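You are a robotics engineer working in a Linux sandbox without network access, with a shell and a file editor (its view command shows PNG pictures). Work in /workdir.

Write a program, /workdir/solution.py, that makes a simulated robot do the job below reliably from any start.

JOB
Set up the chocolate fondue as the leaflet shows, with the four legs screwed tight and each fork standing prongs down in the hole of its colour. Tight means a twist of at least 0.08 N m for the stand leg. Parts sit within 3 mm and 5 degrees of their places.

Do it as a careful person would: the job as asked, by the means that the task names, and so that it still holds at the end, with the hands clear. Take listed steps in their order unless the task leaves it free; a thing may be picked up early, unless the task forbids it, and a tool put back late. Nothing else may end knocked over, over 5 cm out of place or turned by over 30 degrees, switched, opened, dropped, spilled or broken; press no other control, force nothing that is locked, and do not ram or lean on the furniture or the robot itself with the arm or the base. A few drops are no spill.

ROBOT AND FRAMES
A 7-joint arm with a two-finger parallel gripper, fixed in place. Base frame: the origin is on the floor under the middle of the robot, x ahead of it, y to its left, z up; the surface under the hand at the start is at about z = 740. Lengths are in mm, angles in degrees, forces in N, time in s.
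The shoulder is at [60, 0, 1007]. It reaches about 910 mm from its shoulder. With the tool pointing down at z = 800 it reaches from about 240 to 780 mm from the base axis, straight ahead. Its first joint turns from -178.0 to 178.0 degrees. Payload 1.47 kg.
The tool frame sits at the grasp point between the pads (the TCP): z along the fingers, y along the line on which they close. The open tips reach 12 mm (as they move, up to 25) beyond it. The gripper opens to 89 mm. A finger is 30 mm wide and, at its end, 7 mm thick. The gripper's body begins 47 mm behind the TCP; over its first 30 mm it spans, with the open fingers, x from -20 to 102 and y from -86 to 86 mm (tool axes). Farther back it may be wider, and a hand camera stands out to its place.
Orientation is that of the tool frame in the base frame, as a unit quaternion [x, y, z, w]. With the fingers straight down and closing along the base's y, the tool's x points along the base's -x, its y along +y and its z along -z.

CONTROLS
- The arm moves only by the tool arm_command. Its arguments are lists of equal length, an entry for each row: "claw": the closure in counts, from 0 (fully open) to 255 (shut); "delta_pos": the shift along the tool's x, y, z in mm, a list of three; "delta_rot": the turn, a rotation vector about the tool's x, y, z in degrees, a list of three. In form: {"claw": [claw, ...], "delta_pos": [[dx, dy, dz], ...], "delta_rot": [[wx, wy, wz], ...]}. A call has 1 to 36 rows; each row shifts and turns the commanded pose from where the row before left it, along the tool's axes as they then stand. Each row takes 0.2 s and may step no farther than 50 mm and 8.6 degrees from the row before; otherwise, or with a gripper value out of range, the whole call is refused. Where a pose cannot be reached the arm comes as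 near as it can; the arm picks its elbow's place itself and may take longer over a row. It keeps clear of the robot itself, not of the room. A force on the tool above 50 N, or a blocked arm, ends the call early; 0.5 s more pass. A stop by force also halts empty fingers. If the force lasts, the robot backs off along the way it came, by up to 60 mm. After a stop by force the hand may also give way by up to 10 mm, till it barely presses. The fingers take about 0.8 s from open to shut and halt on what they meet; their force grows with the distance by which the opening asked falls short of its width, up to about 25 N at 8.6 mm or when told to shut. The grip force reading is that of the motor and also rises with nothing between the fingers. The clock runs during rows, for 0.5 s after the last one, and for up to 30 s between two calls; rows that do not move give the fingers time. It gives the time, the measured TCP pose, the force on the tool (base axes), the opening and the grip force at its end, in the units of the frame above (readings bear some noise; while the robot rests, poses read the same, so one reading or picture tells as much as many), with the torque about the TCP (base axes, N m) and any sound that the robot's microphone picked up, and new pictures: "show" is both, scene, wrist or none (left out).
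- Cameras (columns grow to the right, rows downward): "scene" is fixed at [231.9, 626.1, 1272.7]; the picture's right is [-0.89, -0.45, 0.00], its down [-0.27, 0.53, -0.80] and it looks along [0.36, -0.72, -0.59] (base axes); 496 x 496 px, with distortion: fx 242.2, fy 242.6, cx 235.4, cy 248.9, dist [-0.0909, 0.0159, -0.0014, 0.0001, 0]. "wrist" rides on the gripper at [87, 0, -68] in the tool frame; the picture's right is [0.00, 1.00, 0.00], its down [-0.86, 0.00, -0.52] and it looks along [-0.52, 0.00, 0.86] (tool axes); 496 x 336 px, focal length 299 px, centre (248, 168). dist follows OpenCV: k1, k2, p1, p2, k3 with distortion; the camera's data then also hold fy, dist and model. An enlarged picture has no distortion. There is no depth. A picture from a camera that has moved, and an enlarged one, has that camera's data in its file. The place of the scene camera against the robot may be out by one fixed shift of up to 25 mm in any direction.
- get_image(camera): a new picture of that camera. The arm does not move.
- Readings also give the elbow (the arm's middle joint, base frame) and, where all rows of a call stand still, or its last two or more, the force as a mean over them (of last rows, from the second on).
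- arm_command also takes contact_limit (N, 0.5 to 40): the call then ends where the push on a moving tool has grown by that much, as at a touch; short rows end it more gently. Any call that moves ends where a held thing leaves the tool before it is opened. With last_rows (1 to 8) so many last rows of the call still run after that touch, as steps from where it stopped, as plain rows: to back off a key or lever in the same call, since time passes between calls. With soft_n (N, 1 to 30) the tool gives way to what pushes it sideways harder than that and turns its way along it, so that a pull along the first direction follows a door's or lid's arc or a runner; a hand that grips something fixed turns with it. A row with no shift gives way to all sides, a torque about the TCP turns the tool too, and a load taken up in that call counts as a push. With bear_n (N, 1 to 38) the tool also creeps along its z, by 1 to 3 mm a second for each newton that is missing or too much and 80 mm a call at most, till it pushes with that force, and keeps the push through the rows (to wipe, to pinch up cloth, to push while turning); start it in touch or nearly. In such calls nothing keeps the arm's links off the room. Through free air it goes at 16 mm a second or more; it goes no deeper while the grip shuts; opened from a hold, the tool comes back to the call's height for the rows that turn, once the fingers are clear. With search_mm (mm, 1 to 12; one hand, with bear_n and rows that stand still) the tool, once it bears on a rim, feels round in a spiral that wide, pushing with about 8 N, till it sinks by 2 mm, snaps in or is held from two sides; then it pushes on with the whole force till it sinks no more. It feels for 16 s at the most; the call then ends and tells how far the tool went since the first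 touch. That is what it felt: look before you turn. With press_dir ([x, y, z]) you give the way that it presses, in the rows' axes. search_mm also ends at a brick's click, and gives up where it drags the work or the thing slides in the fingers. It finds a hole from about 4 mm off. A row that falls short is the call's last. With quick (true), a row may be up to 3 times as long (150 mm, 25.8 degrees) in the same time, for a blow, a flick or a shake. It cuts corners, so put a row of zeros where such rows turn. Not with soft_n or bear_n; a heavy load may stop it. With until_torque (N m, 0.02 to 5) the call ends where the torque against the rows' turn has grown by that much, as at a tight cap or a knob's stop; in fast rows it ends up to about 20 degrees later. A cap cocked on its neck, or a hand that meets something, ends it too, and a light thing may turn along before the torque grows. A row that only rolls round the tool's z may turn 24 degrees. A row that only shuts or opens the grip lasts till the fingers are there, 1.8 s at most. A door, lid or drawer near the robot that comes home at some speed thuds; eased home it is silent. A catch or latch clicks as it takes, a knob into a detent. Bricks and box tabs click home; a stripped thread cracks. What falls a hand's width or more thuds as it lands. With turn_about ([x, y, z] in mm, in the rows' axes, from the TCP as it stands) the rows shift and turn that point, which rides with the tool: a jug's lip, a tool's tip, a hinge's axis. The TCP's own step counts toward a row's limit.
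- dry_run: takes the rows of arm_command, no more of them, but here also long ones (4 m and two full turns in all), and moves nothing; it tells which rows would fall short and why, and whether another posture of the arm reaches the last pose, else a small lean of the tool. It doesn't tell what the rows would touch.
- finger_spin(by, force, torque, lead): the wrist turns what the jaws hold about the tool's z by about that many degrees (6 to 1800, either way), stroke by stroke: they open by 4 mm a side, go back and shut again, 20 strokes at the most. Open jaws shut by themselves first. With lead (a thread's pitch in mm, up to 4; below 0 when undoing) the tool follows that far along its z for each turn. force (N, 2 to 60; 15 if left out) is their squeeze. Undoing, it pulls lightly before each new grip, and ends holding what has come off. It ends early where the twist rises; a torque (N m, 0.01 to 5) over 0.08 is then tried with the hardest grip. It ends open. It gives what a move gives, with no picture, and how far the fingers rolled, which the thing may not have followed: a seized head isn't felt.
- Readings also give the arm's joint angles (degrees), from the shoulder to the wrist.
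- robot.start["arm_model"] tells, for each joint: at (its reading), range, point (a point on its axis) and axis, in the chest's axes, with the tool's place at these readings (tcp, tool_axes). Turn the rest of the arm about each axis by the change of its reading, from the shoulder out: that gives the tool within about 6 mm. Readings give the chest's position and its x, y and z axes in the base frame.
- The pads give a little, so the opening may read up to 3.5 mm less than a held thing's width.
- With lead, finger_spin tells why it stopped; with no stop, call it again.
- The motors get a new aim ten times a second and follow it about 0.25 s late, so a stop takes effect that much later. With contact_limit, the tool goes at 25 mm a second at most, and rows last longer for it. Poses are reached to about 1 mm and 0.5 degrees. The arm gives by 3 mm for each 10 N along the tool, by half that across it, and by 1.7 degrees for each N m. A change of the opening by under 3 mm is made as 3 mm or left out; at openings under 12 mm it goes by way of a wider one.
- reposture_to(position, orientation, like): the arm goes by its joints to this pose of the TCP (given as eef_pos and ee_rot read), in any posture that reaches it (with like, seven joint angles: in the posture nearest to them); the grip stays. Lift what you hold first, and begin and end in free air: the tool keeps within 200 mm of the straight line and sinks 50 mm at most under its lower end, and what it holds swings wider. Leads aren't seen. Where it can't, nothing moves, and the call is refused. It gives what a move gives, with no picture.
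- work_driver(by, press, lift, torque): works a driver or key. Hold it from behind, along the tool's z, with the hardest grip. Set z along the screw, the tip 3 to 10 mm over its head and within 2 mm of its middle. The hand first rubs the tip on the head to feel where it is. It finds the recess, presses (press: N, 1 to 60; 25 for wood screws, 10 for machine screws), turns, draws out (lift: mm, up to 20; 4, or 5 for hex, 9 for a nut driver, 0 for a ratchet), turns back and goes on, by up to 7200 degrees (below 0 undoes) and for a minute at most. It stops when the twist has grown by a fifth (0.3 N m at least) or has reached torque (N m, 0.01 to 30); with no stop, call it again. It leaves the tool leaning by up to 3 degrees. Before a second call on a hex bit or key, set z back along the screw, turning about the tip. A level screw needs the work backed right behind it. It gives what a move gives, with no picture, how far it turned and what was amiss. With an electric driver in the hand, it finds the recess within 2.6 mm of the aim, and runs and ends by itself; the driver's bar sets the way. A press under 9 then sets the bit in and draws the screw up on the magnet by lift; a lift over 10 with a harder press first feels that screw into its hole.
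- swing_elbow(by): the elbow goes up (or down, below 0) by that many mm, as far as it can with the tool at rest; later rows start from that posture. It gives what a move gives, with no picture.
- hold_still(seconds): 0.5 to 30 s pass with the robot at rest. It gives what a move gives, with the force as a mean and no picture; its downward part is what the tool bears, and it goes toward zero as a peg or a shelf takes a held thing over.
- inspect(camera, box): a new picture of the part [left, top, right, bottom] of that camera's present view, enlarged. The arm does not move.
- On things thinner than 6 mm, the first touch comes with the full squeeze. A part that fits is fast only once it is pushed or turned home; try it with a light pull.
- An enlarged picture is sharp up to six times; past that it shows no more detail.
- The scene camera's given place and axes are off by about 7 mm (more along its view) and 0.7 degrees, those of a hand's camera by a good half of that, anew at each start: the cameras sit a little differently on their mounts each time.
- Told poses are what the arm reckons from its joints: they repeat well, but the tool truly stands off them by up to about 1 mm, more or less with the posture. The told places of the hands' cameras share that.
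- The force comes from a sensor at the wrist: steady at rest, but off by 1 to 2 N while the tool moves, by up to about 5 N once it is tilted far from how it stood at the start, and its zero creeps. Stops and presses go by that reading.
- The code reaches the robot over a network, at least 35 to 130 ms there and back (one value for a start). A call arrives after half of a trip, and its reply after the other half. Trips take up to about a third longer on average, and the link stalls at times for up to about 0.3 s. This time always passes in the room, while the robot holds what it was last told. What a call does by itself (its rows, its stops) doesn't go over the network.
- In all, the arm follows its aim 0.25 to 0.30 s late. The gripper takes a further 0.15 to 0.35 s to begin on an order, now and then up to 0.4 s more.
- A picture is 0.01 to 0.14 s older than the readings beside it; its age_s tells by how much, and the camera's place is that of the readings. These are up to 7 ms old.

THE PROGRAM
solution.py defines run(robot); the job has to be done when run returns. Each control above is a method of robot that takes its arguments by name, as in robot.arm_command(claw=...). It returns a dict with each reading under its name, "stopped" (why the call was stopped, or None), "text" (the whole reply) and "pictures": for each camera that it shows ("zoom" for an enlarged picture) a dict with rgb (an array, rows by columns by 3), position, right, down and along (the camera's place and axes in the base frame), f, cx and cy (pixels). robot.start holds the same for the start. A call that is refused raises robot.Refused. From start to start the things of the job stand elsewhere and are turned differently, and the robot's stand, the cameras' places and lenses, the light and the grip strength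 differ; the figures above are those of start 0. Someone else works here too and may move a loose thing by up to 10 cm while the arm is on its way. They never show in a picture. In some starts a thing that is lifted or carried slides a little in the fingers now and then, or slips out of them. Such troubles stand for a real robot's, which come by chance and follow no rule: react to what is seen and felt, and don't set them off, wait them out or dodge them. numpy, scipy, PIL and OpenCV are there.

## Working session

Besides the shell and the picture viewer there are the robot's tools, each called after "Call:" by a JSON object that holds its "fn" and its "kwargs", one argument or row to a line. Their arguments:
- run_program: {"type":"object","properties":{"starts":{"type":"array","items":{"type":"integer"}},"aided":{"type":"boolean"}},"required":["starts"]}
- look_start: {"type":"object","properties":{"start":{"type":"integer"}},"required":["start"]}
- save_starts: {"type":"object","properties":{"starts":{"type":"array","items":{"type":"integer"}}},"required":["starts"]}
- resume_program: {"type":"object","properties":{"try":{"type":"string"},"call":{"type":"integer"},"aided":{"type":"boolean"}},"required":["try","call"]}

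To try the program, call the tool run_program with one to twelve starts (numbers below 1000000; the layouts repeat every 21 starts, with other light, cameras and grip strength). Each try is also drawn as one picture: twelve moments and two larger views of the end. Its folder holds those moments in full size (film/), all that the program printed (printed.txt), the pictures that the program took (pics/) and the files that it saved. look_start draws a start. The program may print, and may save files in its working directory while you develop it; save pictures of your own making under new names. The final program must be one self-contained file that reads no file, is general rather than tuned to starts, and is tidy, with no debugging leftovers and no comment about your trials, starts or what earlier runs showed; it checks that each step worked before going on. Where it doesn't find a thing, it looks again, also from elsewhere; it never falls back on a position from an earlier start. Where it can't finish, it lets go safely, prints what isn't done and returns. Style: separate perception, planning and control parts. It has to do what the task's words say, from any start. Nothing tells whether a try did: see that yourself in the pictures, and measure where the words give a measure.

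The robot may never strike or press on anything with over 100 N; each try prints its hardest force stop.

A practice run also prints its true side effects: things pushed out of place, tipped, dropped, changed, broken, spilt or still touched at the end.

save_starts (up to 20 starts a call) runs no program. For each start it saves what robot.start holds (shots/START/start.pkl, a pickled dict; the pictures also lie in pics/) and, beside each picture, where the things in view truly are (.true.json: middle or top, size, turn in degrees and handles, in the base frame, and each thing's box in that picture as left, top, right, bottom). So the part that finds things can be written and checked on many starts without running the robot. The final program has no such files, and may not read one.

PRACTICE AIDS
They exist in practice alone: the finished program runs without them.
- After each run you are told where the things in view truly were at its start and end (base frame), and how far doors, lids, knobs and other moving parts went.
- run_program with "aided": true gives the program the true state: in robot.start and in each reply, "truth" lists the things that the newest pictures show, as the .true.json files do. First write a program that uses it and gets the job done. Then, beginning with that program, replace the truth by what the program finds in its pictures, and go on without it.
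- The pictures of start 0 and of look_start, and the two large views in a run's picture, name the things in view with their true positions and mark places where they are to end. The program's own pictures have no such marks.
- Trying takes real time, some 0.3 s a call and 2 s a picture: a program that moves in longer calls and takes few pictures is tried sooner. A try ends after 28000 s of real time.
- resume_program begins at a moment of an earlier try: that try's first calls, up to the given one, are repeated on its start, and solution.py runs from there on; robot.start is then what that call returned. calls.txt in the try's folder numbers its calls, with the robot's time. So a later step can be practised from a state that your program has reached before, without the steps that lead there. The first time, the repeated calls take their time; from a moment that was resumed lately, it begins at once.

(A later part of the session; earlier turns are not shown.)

```bash
cd /workdir && cat src/38_seats.py src/40_arm.py src/45_eyes.py
```

```text
# ======================================================================================
# Planning: where the parts go
# ======================================================================================


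@dataclass
class Seat:
    """The place of one part, in the board's frame."""

    name: str
    kind: Kind
    at: np.ndarray
    depth: float            # how far above the seat the part may first touch something
    drop: float = 0.0       # how far above the seat it is let go
    spins: tuple = tuple(ANY_SPIN)
    on: Kind = None         # a part on which it is to be centred
    hole: int = None
    play: float = 2.5       # how much higher than that it may bear
    probes: tuple = ((0, 0), (0, 0))    # tries: shifted across the pads, and turned

    @property
    def rise(self):
        """How far above the place of letting go the part is brought."""
        return self.depth - self.drop + 14

    def place(self, scene):
        at = scene.board @ self.at
        bases = [part for part in scene.parts if part.kind is self.on and part.placed]
        return shift(*(bases[0].at - at)[:2, 3]) @ at if bases else at

    def targets(self, scene):
        return spun(shift(z=self.drop) @ self.place(scene), self.spins)


def side(y):
    return "left" if y > 0 else "right"


def corner(x, y):
    return ("back " if x > 0 else "front ") + side(y)


RING_HEIGHT = BOARD_TOP + LEG_SHOULDER
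POT_HEIGHT = RING_HEIGHT - 1
SEATS = (
    [Seat(f"{corner(x, y)} leg", LEG, shift(x, y, BOARD_TOP), STUD_TOP - BOARD_TOP, THREAD_LENGTH, play=1.8) for x, y in STUDS]
    + [Seat("tea light holder", HOLDER, shift(z=16), 6.0),
       Seat("tea light", TEA_LIGHT, shift(z=22.7), 9.0, on=HOLDER),
       Seat("ring", RING, shift(z=RING_HEIGHT), 9.5, spins=(0, 90, 180, 270),
            probes=tuple((0, yaw) for yaw in (0, 1.5, -1.5, 3, -3))),
       Seat("pot", POT, shift(z=POT_HEIGHT), 15.0, spins=(180,)),
       Seat("lid", LID, shift(z=POT_HEIGHT + 54.5), 7.0, on=POT)]
    + [Seat(f"{corner(x, y)} dish", DISH, shift(x, y, 16), 6.0) for x, y in DISH_SEATS]
    + [Seat(f"{('inner', 'middle', 'outer')[i % 3]} {side(HOLES[i][1])} fork", FORK, shift(*HOLES[i], 24), 60.0, hole=i,
            play=5.0, probes=((0, 0), (-4, 0), (4, 0)))
       for i in (0, 3, 4, 5, 1, 2)])
TABLE_RISE = 15.0


def sits(kind, at, place):
    """Whether a part at this pose is in its place. A fork may lean in its hole."""
    height, lean = (9, 7) if kind is FORK else (3, 3)
    turned = kind is POT and abs(wrap(heading(at[:3, 0]) - heading(place[:3, 0]))) > 3.5
    return (distance(at, place) < 2.6 and abs(at[2, 3] - place[2, 3]) < height and not turned
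            and angle_between(at[:3, 2], Z) < lean)


def at_rest(kind, at):
    """The pose in which a part comes to rest when it is let go on the table at this one."""
    if upright(at):
        return shift(*at[:2, 3]) @ turn(Z, heading(at[:3, 0])) @ STANDING
    return shift(*at[:2, 3]) @ turn(Z, heading(at[:3, 2])) @ kind.rests[kind is FORK].pose


def standing_places(scene, part):
    return [at for place in resting_places(scene, part, STANDING)[:3] for at in spun(place, ANY_SPIN[::2])]


def lying_places(scene, part):
    rest = part.kind.rests[part.kind is FORK].pose
    return [at for place in resting_places(scene, part, rest, (180, 130, 230))[:6] for at in spun(place, (0, 15, -15))]


def easy_places(scene, part):
    """Poses on the table from which the part is easy to take."""
    stands, lies = part.kind is not FORK, part.kind in (LEG, FORK)
    return (standing_places(scene, part) if stands else []) + (lying_places(scene, part) if lies else [])


def plan_aside(scene, part):
    """A transfer that puts the part down within easy reach; None if there is none."""
    planner, grasps, places = Planner(scene, part), grasps_for(part), easy_places(scene, part)
    return (planner.transfer(grasps, places, TABLE_RISE, limit=240)
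            or planner.transfer(grasps + odd_grasps(part), places, TABLE_RISE))


def plan_move(scene, part, seat):
    """The next transfer that brings the part nearer to its seat, if there is one, and whether it ends there.

    A leg that lies is first stood up, to be taken along its axis. A part that can be taken only
    awkwardly, or not so that it goes into its seat, is first put down within easy reach.
    """
    planner, grasps = Planner(scene, part), grasps_for(part)
    ends = part.kind is not LEG or upright(part.at)
    if ends:
        onward = ([grasp for grasp in grasps if part.kind is not LEG or grasp.cost == 0], seat.targets(scene), seat.rise)
    else:
        onward = (grasps, standing_places(scene, part), TABLE_RISE)
    plan = planner.transfer(*onward, limit=130 + 100 * part.moves)
    aside = None if plan else plan_aside(scene, part)
    return (aside, False) if aside else (plan or planner.transfer(*onward), ends)


def nearest_blocker(scene, part):
    """The loose part that is most likely to be in the way of this one; None if all are well clear of it."""
    others = [other for other in scene.parts if not (other is part or other.placed or other.kind is FORK)]
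    gaps = [cKDTree(other.points).query(part.points[::5])[0].min() - 0.5 * other.kind.box[1, 2] + 40 * other.moves
            for other in others]
    return others[np.argmin(gaps)] if others and min(gaps) < 90 else None


# ======================================================================================
# Control: the arm and the gripper
# ======================================================================================


def claw_for(opening):
    return int(round(255 * (1 - min(opening / FULL_OPENING, 1))))


class Arm:
    """The robot, moved by poses of its tool."""

    def __init__(self, robot):
        self.robot, self.claw = robot, 0
        self.note(robot.start)

    def note(self, reply):
        self.tool = pose(Rotation.from_quat(reply["ee_rot"]).as_matrix(), reply["eef_pos"])
        self.joints, self.force = np.array(reply["joint angles"]), np.array(reply["wrist_force"])
        self.opening, self.stopped, self.steady = reply["gripper_width"], reply.get("stopped"), False
        return reply

    def rows(self, poses, **options):
        """Sends the tool through these poses, one to a row; False if it was stopped on the way."""
        for first in range(0, len(poses), 36):
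            part = poses[first:first + 36]
            part = steps(self.tool, part[0], 45, 8) + part[1:] if len(part) < 30 else part
            moves = [inverse(a) @ b for a, b in zip([self.tool] + part, part)]
            self.note(self.robot.arm_command(
                claw=[self.claw] * len(part), delta_pos=[m[:3, 3].tolist() for m in moves],
                delta_rot=[rotation_vector(m).tolist() for m in moves], **options))
            if self.stopped:
                return False
        return True

    def follow(self, poses):
        if not self.rows(poses):
            raise Trouble(f"the arm was stopped: {self.stopped}")

    def line(self, goal):
        self.follow(steps(self.tool, goal, 12, 6))

    def align(self, goal):
        """Goes to a pose nearby, and takes out what the arm falls short by."""
        for _ in range(4):
            if is_near(self.tool, goal, 0.45, 0.3):
                return
            self.follow(steps(self.tool, goal, 12, 6) + [goal])
        if np.linalg.norm(self.tool[:3, 3] - goal[:3, 3]) > 3:
            raise Trouble("the arm does not reach its aim")

    def feel(self, goal, pace, force):
        """Goes toward a pose by `pace` mm a row till it meets this force; whether it did."""
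        return not self.rows(steps(self.tool, goal, pace, 2), contact_limit=force)

    def grip(self, opening):
        """Drives the fingers to this opening; 0 grips as hard as they can."""
        if claw_for(opening) != self.claw:
            self.claw = claw_for(opening)
            self.rows([self.tool])

    def rest(self):
        if not self.steady:
            self.note(self.robot.hold_still(seconds=0.5))
            self.steady = True

    def settle_in(self, force, width):
        """Bears straight down with this force, and feels round this far for a way in."""
        self.rows([self.tool] * 3, bear_n=force, search_mm=width, press_dir=(-self.tool[2, :3]).tolist())

    def spin(self, angle, torque):
        """Screws what is between the fingers down or, below 0, up; returns how far they rolled."""
        reply = self.note(self.robot.finger_spin(by=angle, lead=float(np.sign(angle)) * THREAD_PITCH, torque=torque))
        self.claw = claw_for(self.opening)
        return abs(reply["fingers rolled"])

    def reposture(self, target, like):
        try:
            self.note(self.robot.reposture_to(position=target[:3, 3].tolist(), like=like.tolist(),
                                              orientation=Rotation.from_matrix(target[:3, :3]).as_quat().tolist()))
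        except self.robot.Refused:
            return False
        if self.stopped:
            raise Trouble(f"the arm was stopped: {self.stopped}")
        return True


class Pilot:
    """Takes the empty hand from place to place without touching anything."""

    HOME = shift(430, 0, ALOFT) @ DOWN

    def __init__(self, arm):
        self.arm = arm

    def go(self, goal, points, posture=None):
        """Goes to the goal, to end in about this posture or else in an easy one."""
        arm, hand = self.arm, hand_boxes(self.arm.opening)
        wanted = easiest_posture(goal) if posture is None else posture
        if wanted is None:
            raise Trouble("a pose is out of reach")
        route = find_route(arm.tool, arm.joints, goal, points, hand)
        if route is None or (strain(route[1]) > strain(wanted) + 25 if posture is None
                             else np.abs(route[1] - wanted).max() > 20):
            back = find_escape(goal, wanted, points, hand)
            if back:
                self.rise(points)
                self.take_posture(back[0][-1], back[1])
                route = find_route(arm.tool, arm.joints, goal, points, hand)
                if route is None or np.abs(route[1] - wanted).max() > 20:
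                    route = back[0][::-1], wanted
        if route is None or track(arm.joints, route[0]) is None:
            raise Trouble("there is no clear way")
        arm.follow(route[0])

    def rise(self, points, load=NO_LOAD):
        """Goes up into free air."""
        arm = self.arm
        way = find_escape(arm.tool, arm.joints, points, np.concatenate([hand_boxes(arm.opening), load]))
        arm.follow(way[0] if way else steps(arm.tool, shift(z=max(ALOFT - arm.tool[2, 3], 0)) @ arm.tool, 15, 6))

    def take_posture(self, tool, joints):
        if not self.arm.reposture(tool, joints):
            self.arm.reposture(self.HOME, easiest_posture(self.HOME))
            if not self.arm.reposture(tool, joints):
                raise Trouble("the arm can't change its posture")


# ======================================================================================
# Control: looking
# ======================================================================================


class Eyes:
    """Points the hand camera at things, and keeps the scene up to date with what it sees."""

    HIGH = 400.0        # the range of views from which the hand clears everything on the table

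    def __init__(self, robot, arm, pilot):
        self.robot, self.arm, self.pilot = robot, arm, pilot
        self.mount, self.scene = None, None
        self.lens = self.take(robot.start["pictures"]["wrist"])

    def take(self, picture):
        return View(picture, self.mount, self.arm.tool, self.arm.opening)

    def view(self):
        self.arm.rest()
        return self.take(self.robot.get_image(camera="wrist")["pictures"]["wrist"])

    def zoom(self, points, margin=12.0):
        """An enlarged view of these points and this many mm round them."""
        self.arm.rest()
        points = apply(self.lens.tool @ inverse(self.arm.tool), points)
        size, uv = np.array(self.lens.rgb.shape[1::-1]), self.lens.project(points)
        margin = margin * self.lens.f / max(np.median(self.lens.depth(points)), 50)
        low, high = np.clip([uv.min(0) - margin, uv.max(0) + margin], 0, size)
        half = size / 2 * max(((high - low) / size).max(), 1 / 6)
        centre = np.clip((low + high) / 2, half, size - half)
        box = np.r_[centre - half, centre + half].round().astype(int).tolist()
        return self.take(self.robot.inspect(camera="wrist", box=box)["pictures"]["zoom"])

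    def obstacles(self):
        return self.scene.obstacles() if self.scene else np.zeros((0, 3))

    def go(self, tool):
        self.pilot.go(tool, self.obstacles())

    def go_above(self, point, range_, yaw=None, least_slant=0):
        self.go(overhead(point, range_, self.obstacles(), yaw, least_slant))
        self.arm.grip(FULL_OPENING)

    def view_from_above(self, point, yaw=None):
        self.go_above(point, self.HIGH, yaw)
        return self.view()

    def seek_board(self):
        for radius, bearing in itertools.product((570, 430), (0, 30, -30, 60, -60, 90, -90)):
            board = find_board(self.view_from_above(radius * direction(bearing) + [SHOULDER[0], 0, TABLE]))
            if board is not None:
                return board
        raise Trouble("the board was not found")

    def sweep(self, board, shift_by=(0, 0)):
        """Views that cover the table round the board."""
        spots = [(40, y) for y in (-370, -125, 125, 370)] + [(-190, y) for y in (370, 125, -125, -370)]
        return [self.view_from_above(apply(board, [x + shift_by[0], y + shift_by[1], 0])) for x, y in spots]

    def start(self):
        """Finds the board, calibrates the camera on it and surveys the table."""
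        board, wide, enlarged = self.seek_board(), [], []
        for yaw in (0, 80, -80):
            wide.append(self.view_from_above(board[:3, 3], heading(board[:3, 0]) + yaw))
            for holes in (HOLES[:3], HOLES[3:]) if yaw else ():
                enlarged.append(self.zoom(apply(board, np.c_[holes, [BLOCK_TOP] * 3]), 22))
        views = self.sweep(board)
        self.mount, board = calibrate(wide + views[1:3], BOARD_OUTLINE, np.eye(4), board, 12)
        for view in views + [self.lens]:
            view.mount(self.mount)
        self.scene = scene = Scene(board)
        for fixture in FIXTURES:
            scene.add_boxes(find_fixture(views, fixture, board), fixture.boxes)
        for yaw in (90, 0, -90):
            self.go(board @ shift(z=160) @ turn(Z, yaw) @ DOWN)
            enlarged.append(self.zoom(apply(board, np.c_[STUDS, [STUD_TOP] * 4]), 10))
        for _ in range(3):
            self.mount, scene.board = calibrate(wide + views + enlarged, BOARD_SIGNS, self.mount, scene.board, 6)
            for view in wide + views + enlarged + [self.lens]:
                view.mount(self.mount)
            if score(wide, BOARD_SIGNS, scene.board) > 0.48:
                break
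        scene.hole_colours = hole_colours(enlarged[:4], scene.board)
        self.take_stock(views)

    def take_stock(self, views, floors=(TABLE,)):
        """Adds the parts that these views show resting at these heights, and that are not known yet."""
        scene = self.scene
        for kind in filter(scene.lacks, KINDS):
            for view, part in itertools.product(views, scene.parts):
                view.cover(part.points)
            for sureness, part in find_parts(views, kind, scene, floors)[:scene.lacks(kind) + 4]:
                if (scene.lacks(kind) and scene.has_room_for(part)
                        and (sureness > kind.sure or self.confirm(part, 0.2) and scene.has_room_for(part))):
                    scene.add(part)

    def close_up(self, kind, at, margin):
        return self.zoom(apply(at, kind.surface[::9]), margin)

    def measure(self, part, limit, least=-1.0):
        """The pose of a part that rests within limit of where it is thought to be.

        None if its outline is not there, or if it has less than this likeness.
        """
        kind = part.kind
        view = self.close_up(kind, part.at, limit + (8 if upright(part.at) else 16))
        for other in self.scene.parts:
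            if other is not part and not upright(part.at):
                view.cover(other.points)
        at, match = measured(view, kind, part.at, limit)
        return at if match > 0.3 and likeness([view], kind, at) > least else None

    def locate(self, part, limit, least=-1.0):
        """Corrects the part's pose by what is seen from here; False if it is not there."""
        at = self.measure(part, limit, least)
        if at is not None:
            part.at = at
        return at is not None

    def confirm(self, part, least=-1.0):
        """Whether a closer look shows the part; its pose is corrected by it."""
        self.go_above(part.middle, self.HIGH - 40, least_slant=16 * (part.kind is LEG and upright(part.at)))
        return self.locate(part, 6, least)

    def review(self, part):
        """Makes sure that the loose parts between this one and the board are still where they were."""
        scene = self.scene
        view = self.view_from_above(0.8 * part.middle + 0.2 * scene.board[:3, 3])
        doubtful = [other for other in scene.parts if not other.placed and showing([view], other.kind.outline, other.at, 0.9)
                    and likeness([view], other.kind, settle([view], other.kind, other.at, 3)) < other.kind.sure
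                    and self.measure(other, 5) is None]
        gone = [other for other in doubtful if not self.confirm(other)]
        for other in gone:
            scene.parts.remove(other)
        for other in gone:
            self.search(other.kind, other.middle)
        if part in gone:
            raise Trouble(f"the {part.kind.name} was moved")

    def search(self, kind, near=None):
        """Looks for a part of this kind that is not accounted for: round this point, then all over the table."""
        scene, lacking, floors = self.scene, self.scene.lacks(kind), (TABLE, TABLE + BOARD_TOP)
        if lacking and near is not None:
            near = np.r_[near[:2], TABLE]
            self.take_stock([self.view_from_above(near, yaw) for yaw in (None, bearing_of(near) + 90)], floors)
        for offset in ((0, 0), (100, 70), (-50, -70)):
            if scene.lacks(kind) == lacking > 0:
                self.take_stock(self.sweep(scene.board, offset), floors)

    def find_sockets(self, ring):
        """Looks under the ring's rim to see how it is turned."""
        views, at, sureness = [], None, 0
        for tool in low_views(self.scene, ring)[:5]:
            if len(views) < 2 or sureness < 0.3:
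                self.go(tool)
                views.append(self.close_up(RING, ring.at, 5))
                at, sureness = ring_turn(views, pinpoint(views, RING, ring.at, 4)[0])
        if sureness < 0.15:
            raise Trouble("the ring's sockets don't show")
        ring.at, ring.keyed = at, True

    def follow_board(self, held=None):
        """Corrects the board's pose by a view from here; False if it is not there."""
        view = self.view()
        for part in self.scene.parts:
            if part.placed or part is held:
                view.hide(part.points[::3])
        board = track_board(view, self.scene.board)
        if board is not None:
            self.scene.move_board(board)
        return board is not None

    def check_board(self):
        """Looks at the board from above, and finds it anew if it was moved."""
        self.go_above(self.scene.board[:3, 3], self.HIGH - 30)
        if not self.follow_board():
            board = self.seek_board()
            self.scene.move_board(fit([self.view()], BOARD_OUTLINE, board, [3, 3, 0, 0, 0, 1], reaches=(4, 3, 2)))
            self.go_above(self.scene.board[:3, 3], self.HIGH - 30)
            self.follow_board()

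    def check_seat(self, part, place):
        """Whether a part that was just let go sits at this place on the board, seen from here and from above."""
        scene, kind = self.scene, part.kind
        local = inverse(scene.board) @ place
        views = [self.close_up(kind, place, 15)]
        self.check_board()
        place = scene.board @ local
        views.append(self.close_up(kind, place, 15))
        at, sureness = on_seat(views, kind, place)
        if sureness < 0.25:
            raise Missing(part)
        part.at = at
        return sits(kind, at, place)
```

```bash
cd /workdir && cat src/50_hands.py src/60_job.py dev.py e6.py lg.sh tr.sh
```

```text
# ======================================================================================
# Control: taking parts and putting them down
# ======================================================================================


class Hands:
    """Takes a part, carries it and puts it down."""

    TOUCH = 4.0         # the force, in N, that counts as a touch
    TIGHT = 0.16        # the twist, in N m, to which a leg is screwed
    LEAST_TURN = 900.0  # a leg that gets tight before it has turned so far is not on its thread

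    def __init__(self, arm, pilot, eyes):
        self.arm, self.pilot, self.eyes = arm, pilot, eyes
        self.part, self.grasp, self.origin = None, None, None

    @property
    def scene(self):
        return self.eyes.scene

    @property
    def held_at(self):
        return self.arm.tool @ inverse(self.grasp.hold)

    def note_hold(self, at):
        self.part.at, self.grasp = at, replace(self.grasp, hold=inverse(at) @ self.arm.tool)

    def approach(self, part, plan):
        """Goes to where the plan's grasp begins and measures the part; whether the plan still fits."""
        planned = part.at
        self.arm.grip(plan.grasp.opening)
        self.pilot.go(backed(plan.grasp.entry(part.at), APPROACH), self.scene.obstacles(), plan.posture)
        if not self.eyes.locate(part, 6):
            raise Missing(part)
        return np.linalg.norm(apply(part.at, part.kind.box) - apply(planned, part.kind.box), axis=1).max() < 5

    def take(self, part, grasp):
        """Closes the fingers on a part that has been approached, and measures how they hold it."""
        arm, tool = self.arm, grasp.entry(part.at)
        self.scene.failed_grasps.append(tool)
        arm.align(backed(tool, 40))
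        if arm.feel(tool, 3, self.TOUCH + 1):
            raise Trouble(f"the fingers met something on their way to the {part.kind.name}")
        arm.align(tool)
        arm.grip(0)
        self.part, self.grasp, self.origin = part, grasp, part.at
        self.check_grip()
        self.scene.failed_grasps.pop()
        view = self.eyes.close_up(part.kind, self.held_at, 12)
        gripped = shift(z=part.at[2, 3] - self.held_at[2, 3]) @ self.held_at if grasp.skew[1, 2] else part.at
        self.note_hold(as_gripped(view, part.kind, gripped))

    def holds(self):
        return self.part is not None and -4.5 < self.arm.opening - self.grasp.width < 3

    def check_grip(self):
        if not self.holds():
            raise Trouble(f"the {self.part.kind.name} is not in the grip")

    def gauge(self):
        """Looks whether the held part has slid in the fingers."""
        view = self.eyes.close_up(self.part.kind, self.held_at, 18)
        self.check_grip()
        self.note_hold(in_hand(view, self.part.kind, self.held_at))

    def bring(self, targets, rise, planned=None):
        """Carries the held part to `rise` above the planned target or else the best other, and returns that one."""
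        arm, planner = self.arm, Planner(self.scene, self.part)

        def choices():
            if planned is not None:
                yield planned
            options = sorted(planner.placings(self.grasp, arm.tool, targets, rise), key=lambda option: option[0])
            yield from (target for _, target in options[:20])

        for lifted in (False, True):
            if lifted:
                self.pilot.rise(planner.points, load_boxes(self.part.kind, self.grasp.hold))
            for target in choices():
                carried = planner.carry(self.grasp, arm.tool, arm.joints, target, rise)
                if carried:
                    arm.follow(carried[0])
                    self.check_grip()
                    return target
        raise Trouble(f"the {self.part.kind.name} can't be put down as it is held")

    def lower(self, target, free):
        """Lowers the held part, which is free down to this far above the target, till it bears; returns its height."""
        arm, tool = self.arm, target @ self.grasp.hold
        arm.align(shift(z=max(arm.tool[2, 3] - tool[2, 3], free)) @ tool)
        if not arm.feel(shift(z=free) @ tool, 2.0, self.TOUCH):
            arm.align(shift(z=free) @ tool)
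            arm.feel(shift(z=-9) @ tool, 1.0 if free < 30 else 2.0, self.TOUCH)
        self.check_grip()
        return self.held_at[2, 3] - target[2, 3]

    def open(self):
        self.arm.grip(self.grasp.width + RELEASE)
        self.part = self.grasp = None

    def let_go(self):
        self.open()
        self.arm.line(backed(self.arm.tool, APPROACH))

    def put_down(self, planned=None):
        """Puts the held part on the table: as planned, or else within easy reach or where it was."""
        part = self.part
        target = self.bring(easy_places(self.scene, part) + [self.origin], TABLE_RISE, planned)
        self.gauge()
        self.lower(target, 5)
        if distance(target, self.origin) < 1 and angle_between(target[:3, 2], self.origin[:3, 2]) < 1:
            part.at = self.origin
        else:
            part.at, part.floor = at_rest(part.kind, self.held_at), TABLE
        self.let_go()

    def set_down(self):
        """Lowers the held part straight down till it bears on something."""
        self.arm.feel(shift(z=TABLE - self.arm.tool[2, 3]) @ self.arm.tool, 3, self.TOUCH)

    def insert(self, seat, planned):
        """Lowers the held part into its seat, and returns the pose that it is to have there."""
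        scene, arm = self.scene, self.arm
        target = self.bring(seat.targets(scene), seat.rise, planned)
        turned = inverse(seat.place(scene)) @ target
        for along, yaw in seat.probes:
            self.gauge()
            if seat.kind is not FORK and not self.eyes.follow_board(self.part):
                raise Trouble("the board is not where it was")
            offset = along * unit(np.cross(arm.tool[:3, 1], Z))
            target = seat.place(scene) @ turned
            height = self.lower(shift(*offset) @ target @ turn(Z, yaw), seat.rise - 10)
            if height > seat.play - 0.5:
                arm.settle_in(5, 4)
                self.check_grip()
                height = self.held_at[2, 3] - target[2, 3]
            if -7 < height < seat.play:
                return shift(z=-seat.drop) @ target
            arm.line(shift(z=seat.rise - height) @ arm.tool)
        raise Trouble(f"the {seat.name} does not go in")

    def screw_down(self, place):
        """Screws the held leg, which stands on its stud, down till it is tight. A leg that binds is taken off again."""
        arm, rolled = self.arm, 0
        for angle in (360, 1800, 1800, 1800):
            arm.align(shift(*(place - arm.tool)[:2, 3]) @ frame(-Z, arm.tool[:3, 0], arm.tool[:3, 3]) if rolled else arm.tool)
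            rolled += arm.spin(angle, self.TIGHT)
            if arm.stopped and "nothing" in arm.stopped:
                raise Trouble("the leg left the fingers")
            if arm.stopped and rolled > self.LEAST_TURN:
                return
            if arm.stopped:
                break
        arm.spin(-1800, 2 * self.TIGHT)
        arm.grip(0)
        self.note_hold(shift(*(arm.tool - place)[:2, 3], THREAD_LENGTH) @ place)
        raise Trouble("the leg does not screw down")


# ======================================================================================
# The job
# ======================================================================================


class Job:
    """Fills the seats in the leaflet's order, and recovers from what goes wrong."""

    ATTEMPTS = 6
    NEEDS = {TEA_LIGHT: [HOLDER], RING: [LEG, TEA_LIGHT], POT: [RING], LID: [POT]}

    def __init__(self, robot):
        self.arm = Arm(robot)
        self.pilot = Pilot(self.arm)
        self.eyes = Eyes(robot, self.arm, self.pilot)
        self.hands = Hands(self.arm, self.pilot, self.eyes)
        self.left = {seat.name: "not begun" for seat in SEATS}

    @property
    def scene(self):
        return self.eyes.scene

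    def run(self):
        self.eyes.start()
        for seat in 2 * SEATS:
            needed = [other.name for other in SEATS if other.kind in self.NEEDS.get(seat.kind, [])]
            if seat.name in self.left and not any(name in self.left for name in needed):
                self.fill(seat)

    def fill(self, seat):
        for _ in range(self.ATTEMPTS):
            try:
                self.install(self.choose(seat), seat)
                del self.left[seat.name]
                return
            except Trouble as trouble:
                self.left[seat.name] = str(trouble)
                self.recover(trouble)

    def choose(self, seat):
        """The loose part that is to go into this seat."""
        for searched in (False, True):
            if searched:
                self.eyes.search(seat.kind)
            parts = self.scene.loose(seat.kind)
            if seat.kind is FORK:
                parts = [fork for fork in [fork_for(seat.hole, parts, self.scene.hole_colours)] if fork]
            if parts:
                return min(parts, key=lambda part: (part.floor == TABLE, not upright(part.at),
                                                    np.linalg.norm(part.middle - SHOULDER)))
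        for pot in self.scene.loose(POT):
            if not pot.moves:
                self.put_aside(pot)
        raise Trouble(f"no {seat.kind.name} was found")

    def install(self, part, seat):
        """Moves the part, by way of the table if need be, into its seat."""
        self.eyes.review(part)
        for _ in range(8):
            if part.kind is RING and not part.keyed:
                self.eyes.find_sockets(part)
            plan, ends = plan_move(self.scene, part, seat)
            if plan is None:
                self.put_aside(nearest_blocker(self.scene, part))
            elif self.hands.approach(part, plan):
                self.hands.take(part, plan.grasp)
                if ends:
                    return self.seat(part, seat, plan.target)
                self.put_down(part, plan.target)
        raise Trouble(f"the {part.kind.name} can't be taken so that it goes in")

    def put_aside(self, part):
        """Moves a part that is in the way of another."""
        plan = part and plan_aside(self.scene, part)
        if not plan:
            raise Trouble("there is no room to take it")
        if self.hands.approach(part, plan):
            self.hands.take(part, plan.grasp)
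            self.put_down(part, plan.target)

    def put_down(self, part, target=None):
        self.hands.put_down(target)
        part.moves += part.kind is not LEG or not upright(part.at)
        if not self.eyes.confirm(part):
            raise Missing(part)

    def seat(self, part, seat, target):
        """Puts the held part into its seat, lets go and checks that it sits there."""
        place = self.hands.insert(seat, target)
        if part.kind is LEG:
            self.hands.screw_down(place)
        part.at, part.placed = place, True
        self.hands.let_go()
        if not self.eyes.check_seat(part, place) and part.kind is not LEG:
            part.placed = False
            raise Trouble(f"the {seat.name} does not sit right")

    def recover(self, trouble):
        """Frees the hand, and looks for a part that went missing."""
        hands, scene = self.hands, self.scene
        lost = trouble.part if isinstance(trouble, Missing) else hands.part
        if hands.holds():
            with suppress(Trouble):
                return self.put_down(lost)
        if lost is not None:
            near = hands.held_at[:3, 3] if hands.part else lost.middle
            scene.parts.remove(lost)
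            with suppress(Trouble):
                self.clear_hand()
                self.eyes.search(lost.kind, near)

    def clear_hand(self):
        """Sets down what is still held, and goes up into free air."""
        if self.hands.holds():
            self.hands.set_down()
        if self.hands.part:
            self.hands.open()
        self.pilot.rise(self.eyes.obstacles())


def run(robot):
    job = Job(robot)
    try:
        job.run()
    except (Trouble, robot.Refused) as trouble:
        print(f"Gave up: {trouble}")
    with suppress(Trouble, robot.Refused):
        job.clear_hand()
    for name, reason in job.left.items():
        print(f"Not done: the {name} ({reason})")
import pickle, time, os, traceback
np.set_printoptions(precision=1, suppress=True, linewidth=200)
LOG = open('log.txt', 'a')
class Spy:
    def __init__(s, robot):
        s.r = robot; s.start = robot.start; s.Refused = robot.Refused; s.n = 0; s.last = robot.start; s.truth = {}
    def __getattr__(s, name):
        def call(**k):
            s.n += 1
            try: rep = getattr(s.r, name)(**k)
            except s.Refused as e:
                log('REFUSED', name, str(e)[:200]); raise
            if 'eef_pos' in rep: s.last = rep
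            if 'truth' in rep: s.truth = rep['truth']
            st = rep.get('stopped')
            if name not in ('arm_command', 'get_image', 'inspect', 'hold_still', 'reposture_to') or (st and 'by as much' not in st) or 'bear_n' in k or 'sound' in rep['text']:
                log('   >', name, {a: b for a, b in k.items() if a not in ('claw', 'delta_pos', 'delta_rot', 'press_dir', 'like', 'orientation', 'position')}, '|', brief(rep))
            return rep
        return call
def brief(rep):
    skip = ('wrist_force', 'joints allow', 'clock', 'eef_pos', 'ee_rot', 'joint angles', 'elbow', 'chest', 'grasp_force')
    return ' ; '.join(l for l in rep['text'].split('\n') if l and not l.startswith(skip))[:520]
SPY = None
def log(*a):
    print('%4d %6.1f' % (SPY.n + BASE[0], SPY.last['clock']), *a, file=LOG, flush=True)
def six(t): return np.r_[t[:3, 3], rotation_vector(t)]
NV = [0]
def keep(view, tag, items=()):
    NV[0] += 1; f = 'v%03d_%s' % (NV[0], tag); st = dict(view.__dict__); st['fields'] = {}
    st['rgb'] = view.rgb.astype(np.uint8); del st['tone']; st['clear'] = view.clear > .5
    pickle.dump(dict(view=st, items=[(n, t) for n, t in items], truth=SPY.truth), open(f + '.pkl', 'wb'))
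    return f[:4]
LASTV = [None]
def true_near(p, r=25):
    c = [t for t in SPY.truth if np.linalg.norm(np.array(t['centre'][:2]) - p[:2]) < r and 'board' not in t['name']] if SPY.truth else []
    return ' '.join('T[%s %s y%s t%s]' % (t['name'][-6:], np.array(t['centre']) - p, t.get('yaw'), t.get('tilt')) for t in c)
KN = {k.name: k for k in KINDS}
BASE = [0]
def save_state(job, name):
    eyes = job.eyes; arm = eyes.arm; arm.rows([arm.tool], show='wrist'); S = eyes.scene
    pickle.dump(dict(mount=eyes.mount, claw=arm.claw, left=job.left, scene={**S.__dict__, 'parts': [{**p.__dict__, 'kind': p.kind.name} for p in S.parts]}), open('s%d.state' % (SPY.n + BASE[0]), 'wb'))
    log('STATE', name)
def load_state(job, run, call):
    eyes = job.eyes; d = pickle.load(open('/workdir/runs/%s/s%d.state' % (run, call), 'rb')); S = Scene.__new__(Scene); S.__dict__.update(d['scene']); parts = []
    for q in S.parts:
        p = Part.__new__(Part); p.__dict__.update(q); p.kind = KN[q['kind']]; parts.append(p)
    S.parts = parts; S.failed_grasps = []; eyes.scene = S; eyes.mount = d['mount']; eyes.lens.mount(d['mount']); eyes.arm.claw = d['claw']; BASE[0] = call; job.left = d['left']
def desc(pl):
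    if pl is None: return 'NONE'
    g = pl.grasp; z = g.hold[:3, 2]; t = pl.target @ g.hold
    return 'c%d w%d h%d ln%d sk%d cam%+d tilt%d' % (pl.cost, g.width, apply(g.hold, 25 * Z)[2], round(-np.degrees(np.arcsin(np.clip(z[2], -1, 1)))), rotation_vector(g.skew)[0], np.sign(g.hold[2, 0]), angle_between(t[:3, 2], -Z))
def hook(cls, name, after=None, before=None):
    f = getattr(cls, name) if cls else globals()[name]
    def g(*a, **k):
        if before: before(*a, **k)
        r = f(*a, **k)
        if after: after(r, *a, **k)
        return r
    if cls: setattr(cls, name, g)
    else: globals()[name] = g
def yawd(a, b): i = 2 - 2 * upright(b); return wrap(heading(a[:3, i]) - heading(b[:3, i]))
hook(Eyes, 'take', lambda r, s, p: LASTV.__setitem__(0, r))
def _m(r, s, part, limit, least=-1):
    at = part.at if r is None else r; v = LASTV[0]
    log('measure', part.kind.name, 'NO' if r is None else 'ok', '%.2f L%.2f' % (score([v], part.kind.outline_at(at), at, .6), likeness([v], part.kind, at)), 'B' * (part.floor > TABLE), apply(at, part.kind.middle), 'moved', (at - part.at)[:3, 3], '%.1f' % yawd(at, part.at), keep(v, 'loc', [(part.kind.name, at)]))
hook(Eyes, 'measure', _m)
hook(Eyes, 'view_from_above', lambda r, s, *a: log('above', r.eye, keep(r, 'above', [(p.kind.name, p.at) for p in s.scene.parts])) if s.scene else None)
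hook(Eyes, 'start', lambda r, s: log('board', six(s.scene.board), 'mount', six(s.mount), [(k.name, s.scene.lacks(k)) for k in KINDS if s.scene.lacks(k)]))
hook(Eyes, 'search', lambda r, s, kind, near=None: log('SEARCHED', kind.name, near, 'lacks', s.scene.lacks(kind)))
hook(Arm, 'reposture', lambda r, s, t, like: log('reposture', r, t[:3, 3], (s.joints - like).round()))
hook(None, 'plan_move', lambda r, sc, part, seat: log('plan', part.kind.name, desc(r[0]), 'END' if r[1] else 'table', r[0] and r[0].posture.round(), 'cpu %d' % time.process_time()))
def _rel(v, a, b): return '%s %s' % (v.tool[:3, :3].T @ (apply(a, apply(inverse(b) @ v.tool, 15 * Z)) - apply(v.tool, 15 * Z)), v.tool[:3, :3].T @ rotation_vector(a @ inverse(b)))
hook(None, 'as_gripped', lambda r, v, k, at: log('gripped w%.1f' % v.opening, _rel(v, r, at), '%.2f' % score([v], k.outline_at(r), r, .8, least=.3), keep(v, 'grip', [(k.name, r)])))
hook(None, 'in_hand', lambda r, v, k, at: log('in_hand w%.1f' % v.opening, _rel(v, r, at), '%.2f %.2f' % (score([v], k.outline_at(r), at, .8, least=.3), score([v], k.outline_at(r), r, .8, least=.3)), keep(v, 'held', [(k.name, at), (k.name, r)]), true_near(apply(r, k.middle))))
hook(None, 'track_board', lambda r, v, b: log('track', 'LOST' if r is None else '%s %.2f s%.2f n%d' % ((r - b)[:2, 3], yawd(r, b), score([v], BOARD_SIGNS, r, 1.0, least=0), BOARD_SIGNS.in_picture(r, v)[3].sum()), keep(v, 'board', [('board', b if r is None else r)])))
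hook(None, 'ring_turn', lambda r, vs, at: log('ring_turn %.1f %.2f' % (wrap(heading(r[0][:3, 0]), 90), r[1]), keep(vs[-1], 'ring', [('ring', r[0])]), true_near(at[:3, 3])))
hook(None, 'on_seat', lambda r, vs, k, at: log('on_seat', k.name, (r[0] - at)[:3, 3], rotation_vector(r[0] @ inverse(at)), '%.2f' % r[1], [keep(v, 'seat', [(k.name, r[0])]) for v in vs], true_near(apply(at, k.middle), 8)))
hook(Hands, 'lower', lambda r, s, *a: log('lowered %.1f' % r, 'touch' if s.arm.stopped else 'FREE', s.arm.joints.round()))
_z = [0]
def _b(s, *a): _z[0] = s.tool
hook(Arm, 'settle_in', lambda r, s, *a: log('settled', (s.tool - _z[0])[:3, 3]), _b)
hook(Arm, 'spin', lambda r, s, *a: log('spun', (s.tool - _z[0])[:3, 3], s.joints.round()), _b)
def _tr(job, t):
    log('TROUBLE', t, '|', [f.name for f in traceback.extract_tb(t.__traceback__) if f.name != 'g'], job.arm.tool[:3, 3], 'w%.1f' % job.arm.opening)
    if not isinstance(t, Missing): keep(job.eyes.view(), 'trouble', [(p.kind.name, p.at) for p in job.scene.parts]); SPY.get_image(camera='scene')
hook(Job, 'recover', before=_tr)
hook(Job, 'fill', before=lambda j, seat: save_state(j, '==== ' + seat.name))
def setup(robot):
    global SPY
    SPY = Spy(robot); return Job(SPY)
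def number(): return int(os.getcwd().split('start')[-1].split('_')[0])
def guarded(job, f):
    try: f()
    except Exception: log('CRASH', traceback.format_exc()[-900:])
    log('END', {k: v for k, v in job.left.items() if v != 'not begun'}, len(job.left), 'cpu %d' % time.process_time())
_run = run
def run(robot):
    global SPY
    SPY = Spy(robot); Job.ATTEMPTS = 4
    hook(Job, 'run', lambda r, j: log('END', {k: v for k, v in j.left.items() if v != 'not begun'}, len(j.left), 'cpu %d' % time.process_time()))
    try: _run(SPY)
    except Exception: log('CRASH', traceback.format_exc()[-900:])
#!/bin/bash
for d in "$@"; do echo "== $d"; sed -n '/board \[/,$p' runs/$d/log.txt | grep -v "${X:-reposture True\|above\|measure.* ok}" | sed 's/  */ /g; s/\[ /[/g' | cut -c1-${W:-260}; done
#!/bin/bash
for d in "$@"; do echo "== $d"; grep -A${A:-0} --no-group-separator "TROUBLE\|CRASH\|END {\|REFUSED\|board \[\|Error" runs/$d/log.txt | sed "s/  */ /g; s/\[ /[/g; s/'//g; s/fill, //; s/install, //" | cut -c1-${W:-170}; done
```

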